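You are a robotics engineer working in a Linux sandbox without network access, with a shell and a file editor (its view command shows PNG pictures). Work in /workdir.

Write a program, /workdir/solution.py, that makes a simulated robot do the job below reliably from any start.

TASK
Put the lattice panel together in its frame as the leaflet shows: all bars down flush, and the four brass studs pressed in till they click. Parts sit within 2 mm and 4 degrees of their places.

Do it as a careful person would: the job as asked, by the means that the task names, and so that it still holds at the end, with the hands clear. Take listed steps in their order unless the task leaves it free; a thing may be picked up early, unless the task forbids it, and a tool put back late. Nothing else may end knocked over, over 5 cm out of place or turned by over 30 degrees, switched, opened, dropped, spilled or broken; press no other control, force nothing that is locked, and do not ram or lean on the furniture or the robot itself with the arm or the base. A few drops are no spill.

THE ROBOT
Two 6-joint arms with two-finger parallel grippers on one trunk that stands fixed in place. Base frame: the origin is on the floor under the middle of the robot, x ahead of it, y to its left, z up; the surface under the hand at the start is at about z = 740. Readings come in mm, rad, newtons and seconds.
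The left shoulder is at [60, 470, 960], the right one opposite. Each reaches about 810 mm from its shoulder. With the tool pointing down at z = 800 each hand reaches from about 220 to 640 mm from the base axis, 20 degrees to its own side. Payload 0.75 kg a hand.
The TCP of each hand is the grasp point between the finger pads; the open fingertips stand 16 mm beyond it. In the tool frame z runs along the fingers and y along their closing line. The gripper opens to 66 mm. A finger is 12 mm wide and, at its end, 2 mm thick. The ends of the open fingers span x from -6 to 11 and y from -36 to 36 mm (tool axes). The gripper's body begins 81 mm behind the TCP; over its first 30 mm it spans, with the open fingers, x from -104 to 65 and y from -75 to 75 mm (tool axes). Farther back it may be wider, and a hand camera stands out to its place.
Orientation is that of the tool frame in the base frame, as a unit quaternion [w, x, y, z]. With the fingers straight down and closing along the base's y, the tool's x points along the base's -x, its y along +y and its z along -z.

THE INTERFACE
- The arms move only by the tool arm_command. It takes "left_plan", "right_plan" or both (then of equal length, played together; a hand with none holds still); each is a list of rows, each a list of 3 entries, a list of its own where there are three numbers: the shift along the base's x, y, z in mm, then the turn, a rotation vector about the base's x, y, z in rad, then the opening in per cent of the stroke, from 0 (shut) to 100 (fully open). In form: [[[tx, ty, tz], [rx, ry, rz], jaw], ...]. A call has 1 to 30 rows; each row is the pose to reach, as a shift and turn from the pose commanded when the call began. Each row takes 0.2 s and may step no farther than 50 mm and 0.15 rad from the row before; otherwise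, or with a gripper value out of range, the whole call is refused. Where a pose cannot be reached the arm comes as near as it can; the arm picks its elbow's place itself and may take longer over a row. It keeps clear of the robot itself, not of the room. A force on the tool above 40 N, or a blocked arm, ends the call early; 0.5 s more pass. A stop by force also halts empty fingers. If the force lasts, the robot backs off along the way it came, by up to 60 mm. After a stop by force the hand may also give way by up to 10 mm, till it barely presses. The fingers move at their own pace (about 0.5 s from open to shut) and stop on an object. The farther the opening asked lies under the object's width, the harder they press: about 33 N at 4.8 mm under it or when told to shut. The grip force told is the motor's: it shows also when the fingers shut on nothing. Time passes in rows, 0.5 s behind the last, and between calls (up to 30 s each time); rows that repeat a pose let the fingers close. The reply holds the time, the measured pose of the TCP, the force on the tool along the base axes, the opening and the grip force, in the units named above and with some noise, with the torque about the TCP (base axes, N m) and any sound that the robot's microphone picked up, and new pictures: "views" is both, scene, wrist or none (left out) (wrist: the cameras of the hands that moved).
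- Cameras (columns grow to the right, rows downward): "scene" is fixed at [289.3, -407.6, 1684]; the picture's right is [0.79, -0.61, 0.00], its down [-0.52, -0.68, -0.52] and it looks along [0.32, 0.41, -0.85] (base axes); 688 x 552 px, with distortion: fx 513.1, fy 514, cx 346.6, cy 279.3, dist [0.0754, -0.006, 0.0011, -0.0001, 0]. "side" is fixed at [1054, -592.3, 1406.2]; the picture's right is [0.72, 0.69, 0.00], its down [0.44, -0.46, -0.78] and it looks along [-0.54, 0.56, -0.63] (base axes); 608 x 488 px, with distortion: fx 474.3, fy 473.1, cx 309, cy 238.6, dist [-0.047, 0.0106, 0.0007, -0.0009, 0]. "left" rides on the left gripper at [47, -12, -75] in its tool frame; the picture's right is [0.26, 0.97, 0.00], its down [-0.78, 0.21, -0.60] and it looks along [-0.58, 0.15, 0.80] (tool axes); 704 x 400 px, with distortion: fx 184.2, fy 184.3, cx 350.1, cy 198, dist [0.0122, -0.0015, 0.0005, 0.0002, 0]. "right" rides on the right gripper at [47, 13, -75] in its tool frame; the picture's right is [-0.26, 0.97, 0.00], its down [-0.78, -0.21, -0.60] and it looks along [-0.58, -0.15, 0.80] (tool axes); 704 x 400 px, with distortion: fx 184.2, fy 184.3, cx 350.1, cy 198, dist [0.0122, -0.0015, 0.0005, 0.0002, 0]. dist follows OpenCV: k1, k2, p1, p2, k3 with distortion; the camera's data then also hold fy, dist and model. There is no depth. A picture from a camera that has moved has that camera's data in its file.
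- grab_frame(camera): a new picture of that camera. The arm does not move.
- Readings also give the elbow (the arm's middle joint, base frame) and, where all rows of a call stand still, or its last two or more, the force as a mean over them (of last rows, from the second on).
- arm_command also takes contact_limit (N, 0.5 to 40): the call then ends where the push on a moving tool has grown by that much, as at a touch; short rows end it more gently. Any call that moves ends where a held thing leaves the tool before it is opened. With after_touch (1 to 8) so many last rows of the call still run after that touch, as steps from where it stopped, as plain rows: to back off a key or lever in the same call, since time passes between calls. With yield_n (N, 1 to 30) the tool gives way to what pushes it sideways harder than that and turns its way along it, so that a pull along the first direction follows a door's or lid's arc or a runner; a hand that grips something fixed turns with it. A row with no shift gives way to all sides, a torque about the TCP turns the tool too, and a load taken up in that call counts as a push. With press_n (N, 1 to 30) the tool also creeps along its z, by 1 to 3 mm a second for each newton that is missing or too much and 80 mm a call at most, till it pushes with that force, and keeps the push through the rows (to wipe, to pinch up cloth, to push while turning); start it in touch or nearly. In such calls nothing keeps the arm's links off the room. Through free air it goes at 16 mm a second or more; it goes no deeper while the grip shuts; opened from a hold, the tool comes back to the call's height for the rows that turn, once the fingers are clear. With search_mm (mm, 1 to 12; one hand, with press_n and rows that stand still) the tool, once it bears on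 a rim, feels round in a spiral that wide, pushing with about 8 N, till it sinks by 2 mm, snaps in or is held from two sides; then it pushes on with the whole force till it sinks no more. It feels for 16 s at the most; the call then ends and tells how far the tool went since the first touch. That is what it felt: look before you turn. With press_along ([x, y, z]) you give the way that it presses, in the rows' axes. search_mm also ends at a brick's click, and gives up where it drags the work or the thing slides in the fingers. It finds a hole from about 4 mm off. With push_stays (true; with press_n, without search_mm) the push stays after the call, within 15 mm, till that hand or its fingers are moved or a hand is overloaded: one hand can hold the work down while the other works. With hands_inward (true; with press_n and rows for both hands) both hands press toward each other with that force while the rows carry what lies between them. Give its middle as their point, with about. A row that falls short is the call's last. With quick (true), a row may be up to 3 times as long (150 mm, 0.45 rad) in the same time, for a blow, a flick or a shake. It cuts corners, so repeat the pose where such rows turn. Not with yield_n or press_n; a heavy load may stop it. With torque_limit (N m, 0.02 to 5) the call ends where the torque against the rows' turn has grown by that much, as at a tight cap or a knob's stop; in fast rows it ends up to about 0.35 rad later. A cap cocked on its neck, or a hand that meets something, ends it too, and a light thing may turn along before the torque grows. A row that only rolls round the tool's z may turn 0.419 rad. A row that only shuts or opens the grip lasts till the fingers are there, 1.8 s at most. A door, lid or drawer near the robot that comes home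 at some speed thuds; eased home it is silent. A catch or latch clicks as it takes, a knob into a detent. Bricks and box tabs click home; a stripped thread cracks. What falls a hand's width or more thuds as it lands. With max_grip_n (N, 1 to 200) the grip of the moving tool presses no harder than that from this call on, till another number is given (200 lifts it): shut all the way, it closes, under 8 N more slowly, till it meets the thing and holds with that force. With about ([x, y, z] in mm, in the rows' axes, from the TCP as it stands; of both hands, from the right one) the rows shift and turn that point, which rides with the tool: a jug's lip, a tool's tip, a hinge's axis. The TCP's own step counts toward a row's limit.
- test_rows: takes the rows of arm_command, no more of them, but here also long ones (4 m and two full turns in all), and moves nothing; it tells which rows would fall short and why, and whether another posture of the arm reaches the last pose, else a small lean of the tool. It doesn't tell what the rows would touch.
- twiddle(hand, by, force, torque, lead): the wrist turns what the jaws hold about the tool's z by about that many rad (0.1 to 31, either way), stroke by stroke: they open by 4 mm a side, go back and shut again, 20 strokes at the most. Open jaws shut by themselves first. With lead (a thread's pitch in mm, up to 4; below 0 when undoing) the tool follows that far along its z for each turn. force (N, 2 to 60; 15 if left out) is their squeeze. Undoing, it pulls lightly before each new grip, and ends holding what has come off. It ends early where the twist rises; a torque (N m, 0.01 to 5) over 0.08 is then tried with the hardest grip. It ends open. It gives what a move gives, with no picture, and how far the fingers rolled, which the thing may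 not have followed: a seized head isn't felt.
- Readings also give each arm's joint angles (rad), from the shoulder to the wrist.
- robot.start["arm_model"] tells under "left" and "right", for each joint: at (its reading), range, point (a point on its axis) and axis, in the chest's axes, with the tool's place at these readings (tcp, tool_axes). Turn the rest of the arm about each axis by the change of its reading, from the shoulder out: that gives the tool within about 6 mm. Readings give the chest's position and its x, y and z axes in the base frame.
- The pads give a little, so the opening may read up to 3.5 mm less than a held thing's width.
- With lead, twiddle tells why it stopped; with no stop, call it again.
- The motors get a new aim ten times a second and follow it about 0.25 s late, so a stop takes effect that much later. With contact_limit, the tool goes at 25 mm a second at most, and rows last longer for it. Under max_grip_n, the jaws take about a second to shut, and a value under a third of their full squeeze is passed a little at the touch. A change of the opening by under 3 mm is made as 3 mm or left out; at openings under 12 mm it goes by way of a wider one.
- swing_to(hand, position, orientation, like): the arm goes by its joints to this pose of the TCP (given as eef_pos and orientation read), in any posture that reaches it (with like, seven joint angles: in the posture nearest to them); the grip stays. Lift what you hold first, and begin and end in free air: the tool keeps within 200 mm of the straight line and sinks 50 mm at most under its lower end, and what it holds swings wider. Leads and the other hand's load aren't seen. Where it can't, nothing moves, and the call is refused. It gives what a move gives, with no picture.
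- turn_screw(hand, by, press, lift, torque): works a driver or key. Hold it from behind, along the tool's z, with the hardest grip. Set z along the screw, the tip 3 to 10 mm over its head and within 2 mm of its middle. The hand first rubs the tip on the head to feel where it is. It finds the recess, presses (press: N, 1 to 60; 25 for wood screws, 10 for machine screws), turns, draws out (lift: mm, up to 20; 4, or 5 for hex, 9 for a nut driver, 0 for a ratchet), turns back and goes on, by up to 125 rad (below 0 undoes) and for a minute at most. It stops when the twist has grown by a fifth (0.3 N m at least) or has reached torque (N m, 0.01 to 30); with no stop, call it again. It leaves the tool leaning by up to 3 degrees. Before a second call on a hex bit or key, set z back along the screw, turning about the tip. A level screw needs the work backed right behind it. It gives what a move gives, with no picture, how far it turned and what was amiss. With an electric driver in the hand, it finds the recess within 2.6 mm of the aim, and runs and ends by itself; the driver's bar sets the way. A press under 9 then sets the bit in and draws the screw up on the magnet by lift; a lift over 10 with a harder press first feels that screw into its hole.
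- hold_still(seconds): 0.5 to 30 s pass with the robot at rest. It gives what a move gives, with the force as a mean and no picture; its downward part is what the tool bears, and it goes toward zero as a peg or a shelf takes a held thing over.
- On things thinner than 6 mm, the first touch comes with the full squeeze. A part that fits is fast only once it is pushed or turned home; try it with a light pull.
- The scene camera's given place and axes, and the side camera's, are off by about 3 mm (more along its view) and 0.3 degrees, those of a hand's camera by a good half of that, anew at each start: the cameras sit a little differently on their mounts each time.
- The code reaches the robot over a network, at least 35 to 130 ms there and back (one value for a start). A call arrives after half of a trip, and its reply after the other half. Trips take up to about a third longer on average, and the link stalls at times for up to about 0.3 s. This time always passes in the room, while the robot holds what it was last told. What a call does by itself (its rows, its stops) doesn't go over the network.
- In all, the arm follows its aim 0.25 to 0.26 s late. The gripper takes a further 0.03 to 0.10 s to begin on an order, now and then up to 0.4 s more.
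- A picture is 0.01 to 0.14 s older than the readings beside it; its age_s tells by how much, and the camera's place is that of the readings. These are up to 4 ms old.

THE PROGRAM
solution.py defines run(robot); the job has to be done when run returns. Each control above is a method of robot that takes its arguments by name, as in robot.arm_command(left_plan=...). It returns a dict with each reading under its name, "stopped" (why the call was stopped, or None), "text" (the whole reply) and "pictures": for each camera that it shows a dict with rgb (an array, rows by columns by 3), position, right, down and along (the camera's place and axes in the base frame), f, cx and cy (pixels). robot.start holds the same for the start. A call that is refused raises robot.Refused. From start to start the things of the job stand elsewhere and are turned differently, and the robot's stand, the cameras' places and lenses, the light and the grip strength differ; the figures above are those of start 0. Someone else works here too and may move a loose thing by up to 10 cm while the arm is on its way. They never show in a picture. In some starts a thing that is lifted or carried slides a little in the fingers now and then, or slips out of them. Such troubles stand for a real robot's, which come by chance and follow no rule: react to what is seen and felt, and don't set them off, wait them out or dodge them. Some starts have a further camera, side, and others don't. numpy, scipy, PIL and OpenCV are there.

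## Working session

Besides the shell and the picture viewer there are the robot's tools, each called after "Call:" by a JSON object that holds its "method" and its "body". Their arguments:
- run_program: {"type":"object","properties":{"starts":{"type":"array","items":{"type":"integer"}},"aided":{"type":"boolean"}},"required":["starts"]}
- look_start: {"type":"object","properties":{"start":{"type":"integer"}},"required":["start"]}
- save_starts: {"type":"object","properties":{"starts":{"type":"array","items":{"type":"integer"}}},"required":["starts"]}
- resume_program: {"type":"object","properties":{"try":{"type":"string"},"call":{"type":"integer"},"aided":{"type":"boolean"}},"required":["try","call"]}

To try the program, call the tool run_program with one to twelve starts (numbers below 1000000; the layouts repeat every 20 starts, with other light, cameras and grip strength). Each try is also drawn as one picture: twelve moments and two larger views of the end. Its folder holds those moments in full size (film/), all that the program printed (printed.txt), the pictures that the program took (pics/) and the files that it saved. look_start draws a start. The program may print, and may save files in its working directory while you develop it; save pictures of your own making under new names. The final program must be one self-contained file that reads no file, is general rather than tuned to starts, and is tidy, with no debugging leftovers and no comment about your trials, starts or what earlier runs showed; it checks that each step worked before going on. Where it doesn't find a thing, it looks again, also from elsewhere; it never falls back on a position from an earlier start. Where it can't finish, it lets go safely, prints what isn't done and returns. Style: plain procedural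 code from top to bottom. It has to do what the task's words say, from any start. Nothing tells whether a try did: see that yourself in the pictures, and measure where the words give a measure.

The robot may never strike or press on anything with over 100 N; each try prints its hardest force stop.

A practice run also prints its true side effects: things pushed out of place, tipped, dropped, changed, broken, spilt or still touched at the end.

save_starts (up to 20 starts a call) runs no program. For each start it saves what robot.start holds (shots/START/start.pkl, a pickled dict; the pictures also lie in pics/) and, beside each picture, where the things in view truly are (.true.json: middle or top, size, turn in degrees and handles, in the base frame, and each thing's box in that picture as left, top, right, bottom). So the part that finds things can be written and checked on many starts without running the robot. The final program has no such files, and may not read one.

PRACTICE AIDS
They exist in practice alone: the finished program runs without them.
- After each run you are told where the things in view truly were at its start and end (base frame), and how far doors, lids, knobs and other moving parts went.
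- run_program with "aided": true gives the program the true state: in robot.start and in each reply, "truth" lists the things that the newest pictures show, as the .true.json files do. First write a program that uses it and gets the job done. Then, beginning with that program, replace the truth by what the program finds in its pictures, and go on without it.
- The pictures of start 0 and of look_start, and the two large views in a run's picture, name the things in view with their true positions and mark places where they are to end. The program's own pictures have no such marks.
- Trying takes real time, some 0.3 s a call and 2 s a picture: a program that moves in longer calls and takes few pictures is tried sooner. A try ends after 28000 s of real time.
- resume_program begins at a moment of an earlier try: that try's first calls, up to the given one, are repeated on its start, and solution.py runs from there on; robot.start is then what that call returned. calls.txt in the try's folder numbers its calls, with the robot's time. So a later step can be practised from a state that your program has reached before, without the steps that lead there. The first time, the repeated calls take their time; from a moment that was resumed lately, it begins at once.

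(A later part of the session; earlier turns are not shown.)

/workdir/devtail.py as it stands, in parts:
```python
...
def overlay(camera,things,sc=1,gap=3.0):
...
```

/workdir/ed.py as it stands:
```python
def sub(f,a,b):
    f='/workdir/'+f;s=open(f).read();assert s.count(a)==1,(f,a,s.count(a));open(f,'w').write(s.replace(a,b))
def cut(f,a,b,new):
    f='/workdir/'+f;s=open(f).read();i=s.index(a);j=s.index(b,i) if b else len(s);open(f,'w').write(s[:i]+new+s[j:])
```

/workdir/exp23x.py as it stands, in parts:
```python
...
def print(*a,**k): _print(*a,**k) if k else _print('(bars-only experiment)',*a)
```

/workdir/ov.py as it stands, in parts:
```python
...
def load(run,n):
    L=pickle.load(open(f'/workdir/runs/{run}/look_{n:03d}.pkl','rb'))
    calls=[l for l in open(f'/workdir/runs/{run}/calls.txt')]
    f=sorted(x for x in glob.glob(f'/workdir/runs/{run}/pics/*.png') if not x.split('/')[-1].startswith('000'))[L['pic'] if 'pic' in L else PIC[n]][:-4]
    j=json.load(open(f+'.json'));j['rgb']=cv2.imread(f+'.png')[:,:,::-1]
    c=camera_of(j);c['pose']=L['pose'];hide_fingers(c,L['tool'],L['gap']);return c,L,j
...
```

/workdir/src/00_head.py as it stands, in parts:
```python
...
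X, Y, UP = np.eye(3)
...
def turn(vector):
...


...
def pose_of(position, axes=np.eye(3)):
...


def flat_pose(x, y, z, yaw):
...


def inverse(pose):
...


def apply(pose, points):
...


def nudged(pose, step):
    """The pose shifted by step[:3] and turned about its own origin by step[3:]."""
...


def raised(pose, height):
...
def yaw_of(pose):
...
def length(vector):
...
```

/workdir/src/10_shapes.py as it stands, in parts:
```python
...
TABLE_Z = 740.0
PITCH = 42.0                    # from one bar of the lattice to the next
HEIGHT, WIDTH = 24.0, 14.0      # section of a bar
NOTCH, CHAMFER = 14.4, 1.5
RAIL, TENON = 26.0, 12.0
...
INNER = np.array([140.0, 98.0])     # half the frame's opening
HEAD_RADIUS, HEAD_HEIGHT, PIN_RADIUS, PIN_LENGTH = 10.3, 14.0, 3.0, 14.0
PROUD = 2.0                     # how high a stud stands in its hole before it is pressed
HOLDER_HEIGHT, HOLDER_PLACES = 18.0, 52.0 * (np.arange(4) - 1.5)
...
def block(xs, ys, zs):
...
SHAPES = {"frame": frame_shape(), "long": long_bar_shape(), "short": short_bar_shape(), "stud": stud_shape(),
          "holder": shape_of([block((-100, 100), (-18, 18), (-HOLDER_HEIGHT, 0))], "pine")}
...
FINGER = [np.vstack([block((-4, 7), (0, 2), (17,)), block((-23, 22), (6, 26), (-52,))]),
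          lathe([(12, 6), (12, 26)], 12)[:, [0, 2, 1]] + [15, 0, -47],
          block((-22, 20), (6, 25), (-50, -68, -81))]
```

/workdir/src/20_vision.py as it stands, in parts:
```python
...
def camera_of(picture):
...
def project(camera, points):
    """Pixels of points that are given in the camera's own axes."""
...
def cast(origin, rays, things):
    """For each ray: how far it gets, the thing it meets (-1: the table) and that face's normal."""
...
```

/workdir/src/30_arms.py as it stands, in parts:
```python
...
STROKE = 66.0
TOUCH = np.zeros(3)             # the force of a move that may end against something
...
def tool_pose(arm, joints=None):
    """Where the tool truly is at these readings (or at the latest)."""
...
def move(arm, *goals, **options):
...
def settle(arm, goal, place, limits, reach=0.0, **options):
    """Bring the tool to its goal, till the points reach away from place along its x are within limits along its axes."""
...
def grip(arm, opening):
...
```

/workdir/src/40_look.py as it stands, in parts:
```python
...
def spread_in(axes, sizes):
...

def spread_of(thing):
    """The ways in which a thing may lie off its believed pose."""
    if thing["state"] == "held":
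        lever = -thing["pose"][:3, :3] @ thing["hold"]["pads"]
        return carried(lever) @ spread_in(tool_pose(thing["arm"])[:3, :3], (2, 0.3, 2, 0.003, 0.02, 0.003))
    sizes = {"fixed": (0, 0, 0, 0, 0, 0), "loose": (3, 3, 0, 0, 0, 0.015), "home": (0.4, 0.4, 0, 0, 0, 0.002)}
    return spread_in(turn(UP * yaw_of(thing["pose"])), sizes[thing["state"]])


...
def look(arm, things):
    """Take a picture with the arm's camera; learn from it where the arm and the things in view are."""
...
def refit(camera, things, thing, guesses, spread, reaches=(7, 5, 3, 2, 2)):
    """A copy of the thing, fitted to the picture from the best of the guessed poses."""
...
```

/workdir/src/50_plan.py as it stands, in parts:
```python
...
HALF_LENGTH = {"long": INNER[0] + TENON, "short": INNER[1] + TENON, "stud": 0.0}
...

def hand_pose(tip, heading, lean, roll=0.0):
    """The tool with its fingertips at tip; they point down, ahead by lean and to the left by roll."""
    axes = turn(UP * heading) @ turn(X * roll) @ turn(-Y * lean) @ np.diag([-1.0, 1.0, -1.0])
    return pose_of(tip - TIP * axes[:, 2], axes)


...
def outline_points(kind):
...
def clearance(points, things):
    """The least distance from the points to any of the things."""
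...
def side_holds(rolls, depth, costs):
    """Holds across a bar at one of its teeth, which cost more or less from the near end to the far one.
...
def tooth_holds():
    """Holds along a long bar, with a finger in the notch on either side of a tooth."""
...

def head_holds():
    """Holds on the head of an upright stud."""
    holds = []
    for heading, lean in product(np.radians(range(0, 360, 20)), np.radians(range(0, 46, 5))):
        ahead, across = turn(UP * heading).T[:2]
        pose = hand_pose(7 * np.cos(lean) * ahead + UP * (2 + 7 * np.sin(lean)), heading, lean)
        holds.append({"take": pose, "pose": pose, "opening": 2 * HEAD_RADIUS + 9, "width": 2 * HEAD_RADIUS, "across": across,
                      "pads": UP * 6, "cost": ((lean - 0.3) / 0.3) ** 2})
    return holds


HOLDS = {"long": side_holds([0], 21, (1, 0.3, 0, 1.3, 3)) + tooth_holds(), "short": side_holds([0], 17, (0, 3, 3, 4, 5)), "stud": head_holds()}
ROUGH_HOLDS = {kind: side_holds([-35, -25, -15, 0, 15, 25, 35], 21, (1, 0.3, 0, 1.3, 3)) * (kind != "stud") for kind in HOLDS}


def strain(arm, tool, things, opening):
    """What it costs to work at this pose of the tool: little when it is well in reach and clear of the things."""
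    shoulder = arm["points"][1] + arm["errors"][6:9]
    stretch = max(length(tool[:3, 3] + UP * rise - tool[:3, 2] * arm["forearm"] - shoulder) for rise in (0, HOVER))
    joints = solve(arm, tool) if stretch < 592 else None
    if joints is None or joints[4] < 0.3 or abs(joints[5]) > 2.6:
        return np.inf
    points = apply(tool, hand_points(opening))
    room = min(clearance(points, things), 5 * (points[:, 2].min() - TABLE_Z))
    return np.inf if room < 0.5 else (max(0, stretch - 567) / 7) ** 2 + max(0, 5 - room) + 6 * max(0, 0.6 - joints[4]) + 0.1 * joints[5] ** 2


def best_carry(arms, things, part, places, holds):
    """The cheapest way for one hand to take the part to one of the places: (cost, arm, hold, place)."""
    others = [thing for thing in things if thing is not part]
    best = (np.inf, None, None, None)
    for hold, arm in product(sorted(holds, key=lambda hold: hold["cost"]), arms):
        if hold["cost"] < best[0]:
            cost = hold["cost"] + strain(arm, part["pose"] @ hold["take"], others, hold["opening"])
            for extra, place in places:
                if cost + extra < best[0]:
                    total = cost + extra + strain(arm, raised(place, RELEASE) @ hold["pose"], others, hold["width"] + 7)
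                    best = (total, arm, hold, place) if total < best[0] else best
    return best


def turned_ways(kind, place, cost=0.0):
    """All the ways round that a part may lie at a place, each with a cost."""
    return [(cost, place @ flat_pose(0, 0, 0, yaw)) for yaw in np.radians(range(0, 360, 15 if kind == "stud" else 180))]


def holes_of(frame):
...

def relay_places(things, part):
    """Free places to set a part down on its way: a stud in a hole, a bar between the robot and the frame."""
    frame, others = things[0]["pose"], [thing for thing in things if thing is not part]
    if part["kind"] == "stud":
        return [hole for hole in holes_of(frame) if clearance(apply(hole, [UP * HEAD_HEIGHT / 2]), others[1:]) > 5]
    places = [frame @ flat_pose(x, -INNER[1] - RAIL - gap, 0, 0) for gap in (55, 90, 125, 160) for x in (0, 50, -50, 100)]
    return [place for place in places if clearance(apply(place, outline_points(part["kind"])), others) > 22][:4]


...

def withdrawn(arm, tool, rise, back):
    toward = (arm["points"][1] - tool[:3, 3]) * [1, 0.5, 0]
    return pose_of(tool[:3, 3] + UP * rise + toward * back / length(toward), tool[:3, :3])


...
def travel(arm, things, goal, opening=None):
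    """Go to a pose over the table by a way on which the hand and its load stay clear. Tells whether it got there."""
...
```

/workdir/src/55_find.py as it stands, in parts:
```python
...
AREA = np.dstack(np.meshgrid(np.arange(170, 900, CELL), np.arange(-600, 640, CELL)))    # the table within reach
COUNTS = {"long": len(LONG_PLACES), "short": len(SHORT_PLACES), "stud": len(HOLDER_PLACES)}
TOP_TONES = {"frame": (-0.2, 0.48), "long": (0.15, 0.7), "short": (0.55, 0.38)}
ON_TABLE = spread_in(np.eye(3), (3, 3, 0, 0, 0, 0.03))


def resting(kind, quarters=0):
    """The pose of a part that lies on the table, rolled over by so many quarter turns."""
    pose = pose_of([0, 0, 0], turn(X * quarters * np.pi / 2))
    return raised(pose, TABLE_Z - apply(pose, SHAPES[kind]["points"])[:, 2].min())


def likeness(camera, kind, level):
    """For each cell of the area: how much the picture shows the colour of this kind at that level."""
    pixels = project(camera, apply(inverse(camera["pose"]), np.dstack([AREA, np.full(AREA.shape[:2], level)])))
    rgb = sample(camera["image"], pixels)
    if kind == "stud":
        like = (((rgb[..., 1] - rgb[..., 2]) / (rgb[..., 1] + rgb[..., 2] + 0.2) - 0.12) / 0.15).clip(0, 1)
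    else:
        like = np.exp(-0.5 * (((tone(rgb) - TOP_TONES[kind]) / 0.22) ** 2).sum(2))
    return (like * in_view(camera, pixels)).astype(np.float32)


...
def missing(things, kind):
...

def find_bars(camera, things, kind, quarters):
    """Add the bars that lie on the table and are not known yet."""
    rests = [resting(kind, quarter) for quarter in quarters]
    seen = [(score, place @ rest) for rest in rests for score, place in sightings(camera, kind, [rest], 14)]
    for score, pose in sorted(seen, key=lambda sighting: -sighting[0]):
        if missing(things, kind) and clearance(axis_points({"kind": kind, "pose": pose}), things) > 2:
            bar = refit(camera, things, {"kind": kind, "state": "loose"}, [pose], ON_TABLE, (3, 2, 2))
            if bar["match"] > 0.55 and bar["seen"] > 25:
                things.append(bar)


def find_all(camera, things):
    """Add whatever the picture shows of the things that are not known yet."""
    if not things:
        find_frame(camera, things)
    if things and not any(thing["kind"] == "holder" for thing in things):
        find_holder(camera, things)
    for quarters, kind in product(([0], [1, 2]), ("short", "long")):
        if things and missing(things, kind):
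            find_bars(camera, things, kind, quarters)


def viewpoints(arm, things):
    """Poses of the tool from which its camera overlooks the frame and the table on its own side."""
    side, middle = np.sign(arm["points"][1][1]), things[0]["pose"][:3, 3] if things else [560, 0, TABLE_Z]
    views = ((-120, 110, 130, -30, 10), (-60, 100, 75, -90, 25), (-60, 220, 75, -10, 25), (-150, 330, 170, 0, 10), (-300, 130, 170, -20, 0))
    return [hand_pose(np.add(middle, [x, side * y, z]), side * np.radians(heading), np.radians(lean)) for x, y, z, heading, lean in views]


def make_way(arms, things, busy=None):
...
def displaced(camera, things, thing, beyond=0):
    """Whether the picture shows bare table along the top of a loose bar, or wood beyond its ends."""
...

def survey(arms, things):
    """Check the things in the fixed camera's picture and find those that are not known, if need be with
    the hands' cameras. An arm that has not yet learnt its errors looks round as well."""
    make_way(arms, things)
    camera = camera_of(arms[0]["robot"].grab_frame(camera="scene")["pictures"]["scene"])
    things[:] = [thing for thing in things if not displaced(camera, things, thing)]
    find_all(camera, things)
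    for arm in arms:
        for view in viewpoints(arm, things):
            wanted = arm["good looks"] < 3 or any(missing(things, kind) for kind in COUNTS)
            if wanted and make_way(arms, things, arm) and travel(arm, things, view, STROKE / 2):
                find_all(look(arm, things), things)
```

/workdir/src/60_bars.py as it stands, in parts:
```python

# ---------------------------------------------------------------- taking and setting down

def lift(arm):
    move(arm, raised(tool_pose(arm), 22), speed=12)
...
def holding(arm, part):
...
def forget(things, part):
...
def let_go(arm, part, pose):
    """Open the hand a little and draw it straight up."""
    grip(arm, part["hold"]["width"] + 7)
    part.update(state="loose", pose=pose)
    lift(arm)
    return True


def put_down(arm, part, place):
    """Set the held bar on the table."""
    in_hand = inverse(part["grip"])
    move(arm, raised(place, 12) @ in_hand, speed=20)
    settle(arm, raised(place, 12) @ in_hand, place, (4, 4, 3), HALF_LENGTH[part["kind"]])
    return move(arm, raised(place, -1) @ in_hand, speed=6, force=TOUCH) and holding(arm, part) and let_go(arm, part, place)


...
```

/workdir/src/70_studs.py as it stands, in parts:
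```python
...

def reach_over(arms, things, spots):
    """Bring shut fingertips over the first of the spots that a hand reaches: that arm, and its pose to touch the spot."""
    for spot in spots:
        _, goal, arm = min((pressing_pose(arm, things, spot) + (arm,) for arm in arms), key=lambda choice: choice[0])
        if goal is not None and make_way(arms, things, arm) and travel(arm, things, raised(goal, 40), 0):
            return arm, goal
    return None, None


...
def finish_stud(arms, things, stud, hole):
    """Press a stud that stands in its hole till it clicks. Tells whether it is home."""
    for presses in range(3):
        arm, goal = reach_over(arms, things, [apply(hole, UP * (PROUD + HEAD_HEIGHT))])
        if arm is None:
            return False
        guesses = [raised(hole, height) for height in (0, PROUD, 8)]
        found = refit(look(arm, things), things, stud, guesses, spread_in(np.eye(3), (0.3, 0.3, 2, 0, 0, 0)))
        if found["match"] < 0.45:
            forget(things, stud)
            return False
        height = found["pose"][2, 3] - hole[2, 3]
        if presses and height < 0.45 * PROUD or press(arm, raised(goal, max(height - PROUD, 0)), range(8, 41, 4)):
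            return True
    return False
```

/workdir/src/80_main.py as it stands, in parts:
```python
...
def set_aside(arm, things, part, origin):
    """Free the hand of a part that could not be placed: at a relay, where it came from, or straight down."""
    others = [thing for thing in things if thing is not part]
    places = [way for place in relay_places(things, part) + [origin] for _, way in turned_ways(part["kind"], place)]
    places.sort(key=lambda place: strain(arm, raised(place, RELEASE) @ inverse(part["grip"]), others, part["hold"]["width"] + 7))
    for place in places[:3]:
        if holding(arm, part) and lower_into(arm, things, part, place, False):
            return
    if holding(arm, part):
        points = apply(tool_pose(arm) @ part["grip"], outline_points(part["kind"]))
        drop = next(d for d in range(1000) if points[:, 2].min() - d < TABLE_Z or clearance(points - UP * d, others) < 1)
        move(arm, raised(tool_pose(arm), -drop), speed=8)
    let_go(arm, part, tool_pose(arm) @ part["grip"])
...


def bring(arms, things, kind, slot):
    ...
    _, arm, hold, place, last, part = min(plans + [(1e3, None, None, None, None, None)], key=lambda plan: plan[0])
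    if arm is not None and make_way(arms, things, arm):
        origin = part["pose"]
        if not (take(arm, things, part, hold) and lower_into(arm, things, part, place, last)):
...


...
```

View /workdir/pics/a.png

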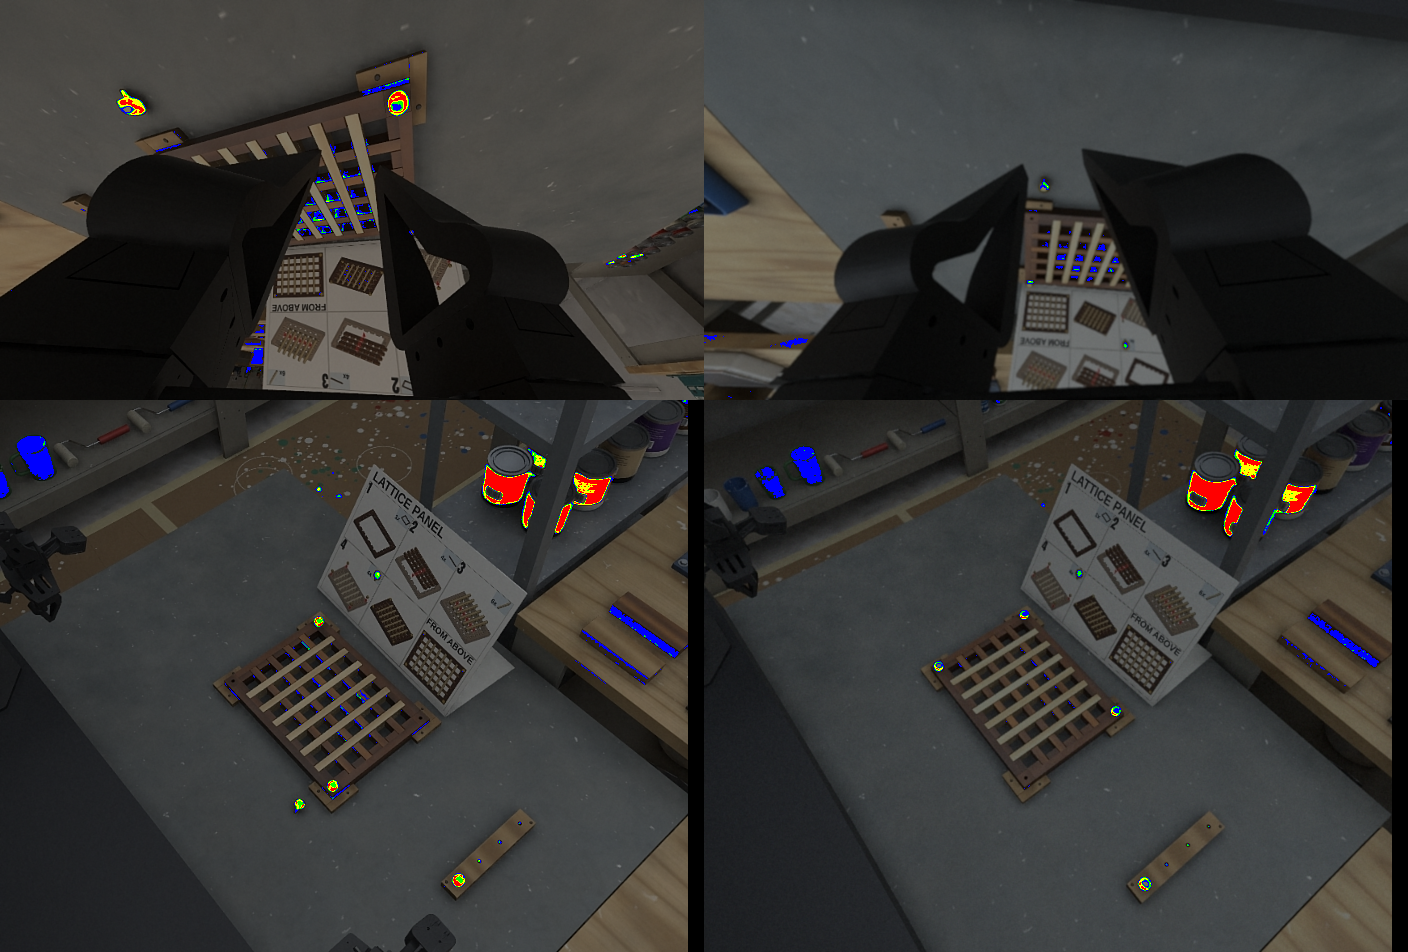

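```bash
cd /workdir; cat > e1.py <<'EOF'
from ed import *
f='src/50_plan.py'
cut(f,'def head_holds():','def strain(','''def head_holds():
    """Holds on the head of a stud from all sides. Up to a lean of 60 degrees the fingers leave its underside free."""
    holds = []
    for heading, lean in product(np.radians(range(0, 360, 15)), np.radians([*range(-170, -40, 10), *range(-40, 60, 5), *range(60, 181, 10)])):
        pose = hand_pose(UP * 5, heading, lean) @ pose_of([-2, 0, 4])
        if abs(lean) < 1.1:
            pose = raised(pose, 2 - apply(pose, FINGER[0][:4])[:, 2].min())
        holds.append({"take": pose, "pose": pose, "opening": 2 * HEAD_RADIUS + 9, "width": 2 * HEAD_RADIUS, "across": pose[:3, 1],
                      "pads": UP * 6, "cost": min(((lean - 0.3) / 0.3) ** 2, 5 + abs(lean))})
    return holds


def turning_holds(out):
    """Holds on a tooth of a fallen bar, whose teeth point to out: from all sides, but clear of the bar's back."""
    holds, blade = [], np.linspace(FINGER[0][:4], FINGER[0][4:], 140).reshape(-1, 3) * [1, 0, 1]
    for k, heading, lean, depth in product(range(-2, 3), (np.pi / 2, -np.pi / 2), np.radians(range(-170, 181, 10)), (3, -3)):
        pose = hand_pose(X * PITCH * k + 6 * out, heading, lean) @ pose_of([-2, 0, depth])
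        points = apply(pose, blade)
        if pose[:3, 2] @ out < 0.7:
            pose = pose_of(out * max(0, 1 - (points[np.abs(points[:, 1]) < WIDTH / 2 + 1] @ out).min())) @ pose
            holds.append({"take": pose, "pose": pose, "opening": PITCH - NOTCH + 6, "width": PITCH - NOTCH, "across": X,
                          "pads": X * PITCH * k + 6 * out, "cost": 3 + 0.6 * k * k - 0.4 * depth})
    return holds


def fetching_holds():
    """Holds across a bar that lies on its side or on its back."""
    holds = []
    for k, heading, lean, (roll, width, across) in product(range(-2, 3), (0, np.pi), np.radians((10, 25, 40)), ((90, HEIGHT, UP), (180, WIDTH, Y))):
        tip = [PITCH * k + np.cos(heading) * (2.4 + 7 * np.sin(lean)), 0, TABLE_Z + 3 + 7 * np.sin(lean)]
        pose = inverse(resting("long", roll)) @ hand_pose(tip, heading, lean)
        holds.append({"take": pose, "pose": pose, "opening": width + 10, "width": width, "across": across,
                      "pads": X * PITCH * k, "cost": 3 + 0.6 * k * k + ((lean - 0.3) / 0.3) ** 2})
    return holds


HOLDS = {"long": side_holds([0], 21, (1, 0.3, 0, 1.3, 3)) + tooth_holds(), "short": side_holds([0], 17, (0, 3, 3, 4, 5)), "stud": head_holds()}
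ROUGH_HOLDS = {kind: side_holds([-35, -25, -15, 0, 15, 25, 35], 21, (1, 0.3, 0, 1.3, 3)) * (kind != "stud") for kind in HOLDS}
FALLEN_HOLDS = {"long": turning_holds(UP) + fetching_holds(), "short": turning_holds(-UP) + fetching_holds(), "stud": HOLDS["stud"]}

# How far rolled over a fallen part is let go on the table, in degrees, and what that costs. It then tips on by itself.
TUMBLES = {"long": {10: 20, 20: 22, 90: 50, 105: 53, 180: 80}, "stud": {STUD_TILT: 20, 90: 35, 105: 45, 180: 80}}
TUMBLES["short"] = TUMBLES["long"]


''')
sub(f,'''def hand_pose(tip''','''def resting(kind, roll=0):
    """The pose of a part that lies on the table, rolled over by so many degrees."""
    pose = pose_of([0, 0, 0], turn(X * np.radians(roll)))
    return raised(pose, TABLE_Z - apply(pose, SHAPES[kind]["points"])[:, 2].min())


def upright(pose):
    return pose[2, 2] > 0.995


def hand_pose(tip''')
sub(f,'''(cost, place @ flat_pose(0, 0, 0, yaw))''','''(cost, nudged(place, np.r_[0, 0, 0, UP * yaw]))''')
cut(f,'def relay_places(','def withdrawn(','''def table_places(things, part, roll=0):
    """Free places on the table between the robot and the frame, for a part that is rolled over by so many degrees."""
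    ground, others = raised(things[0]["pose"], -things[0]["pose"][2, 3]), [thing for thing in things if thing is not part]
    places = [ground @ pose_of([x, -INNER[1] - RAIL - gap, 0]) @ resting(part["kind"], roll) for gap in (55, 90, 125, 160) for x in (0, 50, -50, 100)]
    return [place for place in places if clearance(apply(place, outline_points(part["kind"])), others) > 22][:10 if roll else 4]


def relay_places(things, part):
    """Free places to stand a part on its way: a stud in a hole, a bar on the table."""
    others = [thing for thing in things[1:] if thing is not part]
    holes = [hole for hole in holes_of(things[0]["pose"]) if clearance(apply(hole, [UP * HEAD_HEIGHT / 2]), others) > 5]
    return holes if part["kind"] == "stud" else table_places(things, part)


def plan_carry(arms, things, part, slot):
    """The next carry on a part's way to its slot: (cost, arm, hold, place, last).

    It goes straight there or to a relay; a fallen part may first have to be turned over on the table.
    """
    kind, others = part["kind"], [thing for thing in things if thing is not part]
    best = (np.inf, None, None, None, False)
    if kind == "stud" or upright(part["pose"]):
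        best = best_carry(arms, things, part, turned_ways(kind, slot), HOLDS[kind]) + (True,)
        onward = []
        for place in relay_places(things, part) if best[0] > 9 else []:
            cost = best_carry(arms, others, {"pose": place}, turned_ways(kind, slot), HOLDS[kind])[0]
            onward += turned_ways(kind, place, 6 + cost)
        relay = best_carry(arms, things, part, onward, HOLDS[kind] + ROUGH_HOLDS[kind]) + (False,)
        best = relay if relay[0] < best[0] else best
    if best[0] > 30 and not upright(part["pose"]):
        onward = [way for roll, cost in TUMBLES[kind].items() for rank, place in enumerate(table_places(things, part, roll))
                  for way in turned_ways(kind, place, cost + 0.3 * rank)]
        tumble = best_carry(arms, things, part, onward, FALLEN_HOLDS[kind]) + (False,)
        best = tumble if tumble[0] < best[0] else best
    return best


''')
sub(f,'''        if hold["cost"] < best[0]:
            cost = hold''','''        if hold["cost"] + least < best[0]:
            cost = hold''')
sub(f,'''    best = (np.inf, None, None, None)
    for hold''','''    best, least = (np.inf, None, None, None), min([np.inf] + [extra for extra, _ in places])
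    for hold''')
sub('src/10_shapes.py','''PROUD = 2.0 ''','''STUD_TILT = 62.5                # degrees from upright of a stud that lies on its rim and its pin
PROUD = 2.0 ''')

f='src/55_find.py'
cut(f,'def resting(','def likeness(','')
sub(f,'''def find_bars(camera, things, kind, quarters):''','''def find_bars(camera, things, kind, rolls):''')
sub(f,'''[resting(kind, quarter) for quarter in quarters]''','''[resting(kind, roll) for roll in rolls]''')
cut(f,'    for quarters, kind in product','def viewpoints(','''    for rolls, kind in product(([0], [90, 180]), ("short", "long")):
        if things and missing(things, kind):
            find_bars(camera, things, kind, rolls)


def ray_at(camera, ray, level):
    return camera["pose"][:3, 3] + ray * (level - camera["pose"][2, 3]) / ray[2]


def off_ray(camera, ray, pose):
    """How far a stud's head is from a ray of the camera."""
    return length(np.cross(apply(pose, UP * HEAD_HEIGHT / 2) - camera["pose"][:3, 3], ray)) / length(ray)


def stray_brass(camera, things):
    """Rays to the brass patches of a stud's size that no known stud accounts for, the fullest first."""
    _, green, blue = camera["image"].transpose(2, 0, 1)
    brass = (green - blue > 0.2 * (green + blue + 0.2)) & (green > 0.45) & ~camera["hidden"]
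    lens, found = np.c_[np.diag(camera["focal"]), camera["centre"]].tolist() + [[0, 0, 1]], []
    for outline in cv2.findContours(cv2.dilate(brass.astype(np.uint8), np.ones((2, 2))), cv2.RETR_EXTERNAL, cv2.CHAIN_APPROX_NONE)[0]:
        pixels = cv2.convexHull(outline) - 0.5
        rays = cv2.convertPointsToHomogeneous(cv2.undistortPoints(pixels, np.array(lens), np.array(camera["dist"])))[:, 0]
        rays = rays @ camera["pose"][:3, :3].T / np.linalg.norm(rays, axis=1)[:, None]
        ray = (rays.min(0) + rays.max(0)) / 2
        spot = ray_at(camera, ray, TABLE_Z + 20)
        across = np.linalg.svd(ray[None])[2][1:].T * length(spot - camera["pose"][:3, 3])
        narrow, wide = sorted(cv2.minAreaRect((rays @ across).astype(np.float32))[1])
        known = any(thing["kind"] == "stud" and off_ray(camera, ray, thing["pose"]) < 16 for thing in things)
        if ray[2] < 0 and 10 < narrow and wide < 42 and np.all((spot[:2] > AREA[0, 0]) & (spot[:2] < AREA[-1, -1])) and not known:
            found.append((-narrow, tuple(ray)))
    return [np.array(ray) for _, ray in sorted(found)]


def find_stud(camera, things, ray):
    """Add the stud that a close picture shows along the ray: it stands in a hole, or lies on the table or on a thing."""
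    holes = holes_of(things[0]["pose"]) + [thing["pose"] @ pose_of(X * x) for thing in things if thing["kind"] == "holder" for x in HOLDER_PLACES]
    guesses = [raised(hole, PROUD / 2) for hole in holes if off_ray(camera, ray, hole) < 8]
    studs = [refit(camera, things, {"kind": "stud", "state": "loose"}, guesses, spread_in(np.eye(3), (1, 1, 2, 0, 0, 0)))] if guesses else []
    for rise in (0, HOLDER_HEIGHT, HEIGHT):
        spot = ray_at(camera, ray, TABLE_Z + rise + HEAD_RADIUS)
        depths = cast(spot + UP * 1e3, block((-5, 0, 5), (-5, 0, 5), (-1e3,)), things)[0] * 1e3 - 1e3
        if np.any(np.abs(depths - HEAD_RADIUS) < 2):
            rests = [resting("stud", roll) for roll in (STUD_TILT, 90)]
            rests = [flat_pose(0, 0, 0, yaw) @ rest for rest in rests for yaw in np.radians(range(0, 360, 30))] + [resting("stud", 180)]
            guesses = [pose_of(np.r_[spot[:2] - 3 * rest[:2, 2], rise]) @ rest for rest in rests]
            studs.append(refit(camera, things, {"kind": "stud", "state": "loose"}, guesses, LYING_STUD, (5, 3, 2, 2)))
    things += sorted((stud for stud in studs if stud["match"] > 0.55 and stud["seen"] > 12), key=lambda stud: -stud["match"])[:1]


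''')
sub(f,'''ON_TABLE = spread_in(np.eye(3), (3, 3, 0, 0, 0, 0.03))''','''ON_TABLE = spread_in(np.eye(3), (3, 3, 0, 0, 0, 0.03))''')
cut(f,'def survey(',None,'''def search(arms, things, camera):
    """Add the things that the picture shows; where it hints at a stud, look there closely."""
    find_all(camera, things)
    for hint in stray_brass(camera, things)[:3] if things else []:
        spot = ray_at(camera, hint, TABLE_Z + 20)
        if missing(things, "stud") and any(thing["kind"] == "holder" for thing in things):
            arm, _ = reach_over(arms, things, [spot + UP * 15, spot + UP * 30 - X * 50], STROKE)
            close = look(arm, things) if arm else None
            for ray in stray_brass(close, things) if arm else []:
                if missing(things, "stud") and length(ray_at(close, ray, spot[2]) - spot) < 45:
                    find_stud(close, things, ray)


def survey(arms, things):
    """Check the things in the fixed camera's picture, and find those that are not known."""
    make_way(arms, things)
    camera = camera_of(arms[0]["robot"].grab_frame(camera="scene")["pictures"]["scene"])
    things[:] = [thing for thing in things if not displaced(camera, things, thing)]
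    search(arms, things, camera)


def look_round(arms, things):
    """Look with the hands' cameras, while things are missing or an arm has not yet learnt its errors."""
    for arm in arms:
        for view in viewpoints(arm, things):
            wanted = arm["good looks"] < 3 or any(missing(things, kind) for kind in COUNTS)
            if wanted and make_way(arms, things, arm) and travel(arm, things, view, STROKE / 2):
                search(arms, things, look(arm, things))
''')
f='src/40_look.py'
sub(f,'''    sizes = {"fixed"''','''    if thing["kind"] == "stud" and not upright(thing["pose"]):
        return LYING_STUD
    sizes = {"fixed"''')
sub(f,'''def spread_of(thing):''','''LYING_STUD = spread_in(np.eye(3), (3, 3, 0, 0, 0, 0.25))


def spread_of(thing):''')
f='src/70_studs.py'
sub(f,'''def reach_over(arms, things, spots):
    """Bring shut fingertips over''','''def reach_over(arms, things, spots, opening=0):
    """Bring the fingertips over''')
sub(f,'''raised(goal, 40), 0)''','''raised(goal, 40), opening)''')
f='src/60_bars.py'
sub(f,'''    """Open the hand a little and draw it straight up."""
    grip(arm, part["hold"]["width"] + 7)
''','''    """Open the hand a little and draw it up; out of the notches of a bar that was turned, it first draws back."""
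    grip(arm, part["hold"]["width"] + 7)
    if not upright(pose):
        move(arm, tool_pose(arm) @ pose_of(-15 * UP), speed=4, force=TOUCH)
''')
cut(f,'def put_down(','\n\n# ------','''def put_down(arm, things, part, place):
    """Set the held part on the table. One that is not upright may tip on, and has to be found again."""
    in_hand = inverse(part["grip"])
    move(arm, raised(place, 12) @ in_hand, speed=20)
    settle(arm, raised(place, 12) @ in_hand, place, (4, 4, 3), HALF_LENGTH[part["kind"]])
    done = move(arm, raised(place, -1) @ in_hand, speed=6, force=TOUCH) and holding(arm, part) and let_go(arm, part, place)
    if done and not upright(place):
        forget(things, part)
    return done
''')
f='src/80_main.py'
sub(f,'''    if part["kind"] == "stud":
        return seat_stud''','''    if part["kind"] == "stud" and upright(place):
        return seat_stud''')
sub(f,'put_down(arm, part, place)','put_down(arm, things, part, place)')
sub(f,'''move(arm, raised(tool_pose(arm), -drop), speed=8)''','''move(arm, raised(tool_pose(arm), -drop), speed=8, force=TOUCH)''')
sub(f,'''    if arm is not None and make_way(arms, things, arm):
        origin''','''    if arm is None:
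        look_round(arms, things)
    elif make_way(arms, things, arm):
        origin''')
sub(f,'''    survey(arms, things)
    done =''','''    survey(arms, things)
    look_round(arms, things)
    done =''')
EOF
python3 e1.py; cat > t9.py <<'EOF'
import sys
sys.argv=['x','r','o','1','1','-'];__name__='x'
exec(open('ov.py').read())
print({k:len(v) for k,v in FALLEN_HOLDS.items()}, resting('stud',STUD_TILT)[2,3])
ims=[]
for n in (773,775,777,779,781,784,786,788,790,792):
    c,K,j=load('022_start3',n);th=K['things'];t0=time.time()
    rays=stray_brass(c,th);print(n,[ray_at(c,r,760)[:2].round() for r in rays],'%.2f'%(time.time()-t0))
    for r in rays:
        T=list(th);t0=time.time();find_stud(c,T,r)
        if len(T)>len(th):
            s=T[-1];print('   ',s['pose'][:3,3],'tilt %.0f yaw %.0f m %.2f/%d'%(np.degrees(np.arccos(s['pose'][2,2])),np.degrees(yaw_of(s['pose'])),s['match'],s['seen']),'d %.0f'%length(s['pose'][:3,3]-c['pose'][:3,3]),'%.1f s'%(time.time()-t0))
        else: print('    none')
for run in ('022_start3','022_start0'):
  for f in sorted(glob.glob(f'runs/{run}/pics/*scene.png'))[-12::4]:
    j=json.load(open(f[:-4]+'.json'));j['rgb']=cv2.imread(f)[:,:,::-1];c=camera_of(j);print(f,[ray_at(c,r,760)[:2].round() for r in stray_brass(c,[])])
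for s in range(20):
    c=camera_of(pickle.load(open(f'shots/{s}/start.pkl','rb'))['pictures']['scene']);print(s,[ray_at(c,r,760)[:2].round().astype(int).tolist() for r in stray_brass(c,[])])
EOF
python3 t9.py
```

```text
{'long': 600, 'short': 600, 'stud': 1104} 749.0803168289013
773 [array([466., 198.]), array([398., -83.])] 0.00
    [460.88 196.13 777.72] tilt 180 yaw -1 m 0.92/24 d 201 0.5 s
    [394.41 -93.1  750.3 ] tilt 90 yaw 56 m 0.82/33 d 345 0.5 s
775 [array([699., 194.])] 0.01
    [680.91 197.44 765.02] tilt 0 yaw -90 m 0.66/44 d 225 1.3 s
777 [] 0.00
779 [array([463., 187.]), array([ 697., -138.])] 0.00
    [458.02 194.93 773.08] tilt 63 yaw -151 m 0.92/24 d 309 0.6 s
    [ 678.44 -111.94  773.08] tilt 62 yaw -146 m 0.84/25 d 622 1.0 s
781 [array([470., 195.]), array([695., 195.])] 0.00
    none
    none
784 [array([395., -85.])] 0.00
    [392.4  -86.86 749.08] tilt 63 yaw 111 m 0.96/23 d 221 0.5 s
786 [array([ 697., -101.])] 0.00
    [708.89 -99.94 749.08] tilt 63 yaw 113 m 0.74/27 d 254 1.2 s
788 [array([714., 243.])] 0.00
    none
790 [array([698., 222.])] 0.00
    [681.31 199.   766.43] tilt 0 yaw -90 m 0.84/19 d 620 1.0 s
792 [] 0.00
runs/022_start3/pics/591_scene.png [array([ 561., -373.]), array([ 665., -373.]), array([ 613., -373.]), array([ 509., -374.]), array([867., 218.])]
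runs/022_start3/pics/723_scene.png [array([ 561., -373.]), array([ 665., -373.]), array([ 613., -373.]), array([ 509., -374.]), array([867., 218.])]
runs/022_start3/pics/823_scene.png [array([ 613., -373.]), array([ 509., -374.]), array([ 561., -373.]), array([391., -92.]), array([867., 218.])]
runs/022_start0/pics/585_scene.png [array([ 564., -377.]), array([ 670., -376.]), array([ 512., -377.]), array([ 616., -376.]), array([869., 229.])]
runs/022_start0/pics/696_scene.png [array([ 564., -377.]), array([ 670., -376.]), array([ 512., -377.]), array([ 616., -376.]), array([869., 229.])]
runs/022_start0/pics/885_scene.png [array([ 564., -377.]), array([ 512., -377.]), array([ 616., -376.]), array([692., 209.]), array([869., 229.])]
0 [[564, -377], [670, -376], [512, -377], [616, -377], [863, 233]]
1 [[556, -368], [504, -367], [661, -367], [609, -367], [565, -225], [730, -312], [896, 246], [517, -271], [657, -177], [645, -317]]
2 [[619, -373], [514, -373], [672, -373], [567, -373], [860, 207]]
3 [[561, -373], [665, -374], [613, -374], [509, -374], [867, 218]]
4 [[674, -380], [622, -381], [569, -380], [517, -380], [875, 185]]
5 [[564, -381], [668, -381], [512, -381], [616, -381], [888, 273]]
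6 [[511, -383], [667, -384], [614, -384], [563, -384], [671, -192], [713, -198], [864, 236]]
7 [[559, -380], [507, -380], [663, -380], [611, -380], [856, 220]]
8 [[666, -374], [614, -374], [561, -374], [509, -375]]
9 [[557, -375], [662, -375], [610, -375], [506, -375], [866, 250]]
10 [[671, -372], [618, -372], [566, -372], [513, -372], [889, 254], [660, -177]]
11 [[565, -383], [513, -383], [617, -382], [670, -382], [856, 143]]
12 [[517, -376], [673, -376], [620, -376], [569, -376], [867, 242]]
13 [[619, -382], [567, -382], [672, -382], [514, -381], [653, -190], [892, 323]]
14 [[666, -371], [614, -372], [562, -371], [510, -372]]
15 [[672, -378], [619, -378], [567, -378], [515, -378], [875, 280]]
16 [[569, -375], [622, -375], [517, -375], [674, -375], [876, 260]]
17 [[558, -382], [506, -381], [662, -382], [610, -382], [689, -191], [733, -189]]
18 [[620, -378], [568, -378], [672, -378], [516, -378]]
19 [[567, -378], [514, -378], [671, -377], [619, -378], [888, 223]]
```

```bash
cd /workdir; ls runs/022_start3/pics | grep -E "^7[5-9]" | head -40; python3 - <<'EOF'
from ed import *
sub('ov.py',"""f=sorted(x for x in glob.glob(f'/workdir/runs/{run}/pics/*.png') if not x.split('/')[-1].startswith('000'))[""","""f=sorted((x for x in glob.glob(f'/workdir/runs/{run}/pics/*.png') if not x.split('/')[-1].startswith('000')),key=lambda x:int(x.split('/')[-1].split('_')[0]))[""")
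EOF
sed -i 's/^for run in/for run in []*0 and/; s/^for s in range(20)/for s in range(0)/' t9.py; python3 t9.py
```

```text
756_right.json
756_right.png
767_right.json
767_right.png
772_right.json
772_right.png
774_right.json
774_right.png
776_right.json
776_right.png
778_right.json
778_right.png
780_right.json
780_right.png
783_right.json
783_right.png
785_right.json
785_right.png
787_scene.json
787_scene.png
789_right.json
789_right.png
{'long': 600, 'short': 600, 'stud': 1104} 749.0803168289013
773 [array([397., -78.])] 0.00
    [393.63 -87.8  750.3 ] tilt 90 yaw 56 m 0.84/32 d 340 0.5 s
775 [] 0.00
777 [] 0.00
779 [] 0.01
781 [] 0.00
784 [array([396., -88.])] 0.00
    [396.61 -88.32 753.72] tilt 180 yaw 2 m 1.00/21 d 216 0.5 s
786 [array([634.,   8.])] 0.00
    none
788 [] 0.00
790 [] 0.00
792 [] 0.00
```

```bash
cd /workdir; cat > an28.py <<'EOF'
import sys
sys.argv=['x','r','o','1','1','-'];__name__='x'
exec(open('ov.py').read())
ims=[]
for n in (773,784):
    c,K,j=load('022_start3',n);th=K['things'];r=stray_brass(c,th)[0];spot=ray_at(c,r,750)
    p=project(c,apply(inverse(c['pose']),spot))
    def crop(im,sc): return cv2.getRectSubPix(im,(300,300),tuple(map(float,(p+.5)*sc-.5)))
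    ims.append(crop(cv2.resize(j['rgb'][:,:,::-1],None,fx=6,fy=6,interpolation=cv2.INTER_CUBIC),6))
    for roll,yaw in ((62.5,20),(62.5,60),(62.5,110),(90,60)):
        rest=flat_pose(0,0,0,np.radians(yaw))@resting('stud',roll);g=pose_of(np.r_[spot[:2]-3*rest[:2,2],0])@rest
        s=refit(c,th,dict(kind='stud',state='loose'),[g],LYING_STUD,(5,3,2,2))
        im=crop(overlay(c,[s],6,1.5),6);cv2.putText(im,'%d %.0f m%.2f/%d'%(roll,np.degrees(yaw_of(s['pose'])),s['match'],s['seen']),(4,16),0,.55,(0,255,255),1);ims.append(im)
cv2.imwrite('pics/a.png',np.vstack([np.hstack(ims[:5]),np.hstack(ims[5:])]))
EOF
python3 an28.py
```

```text
(no output)
```

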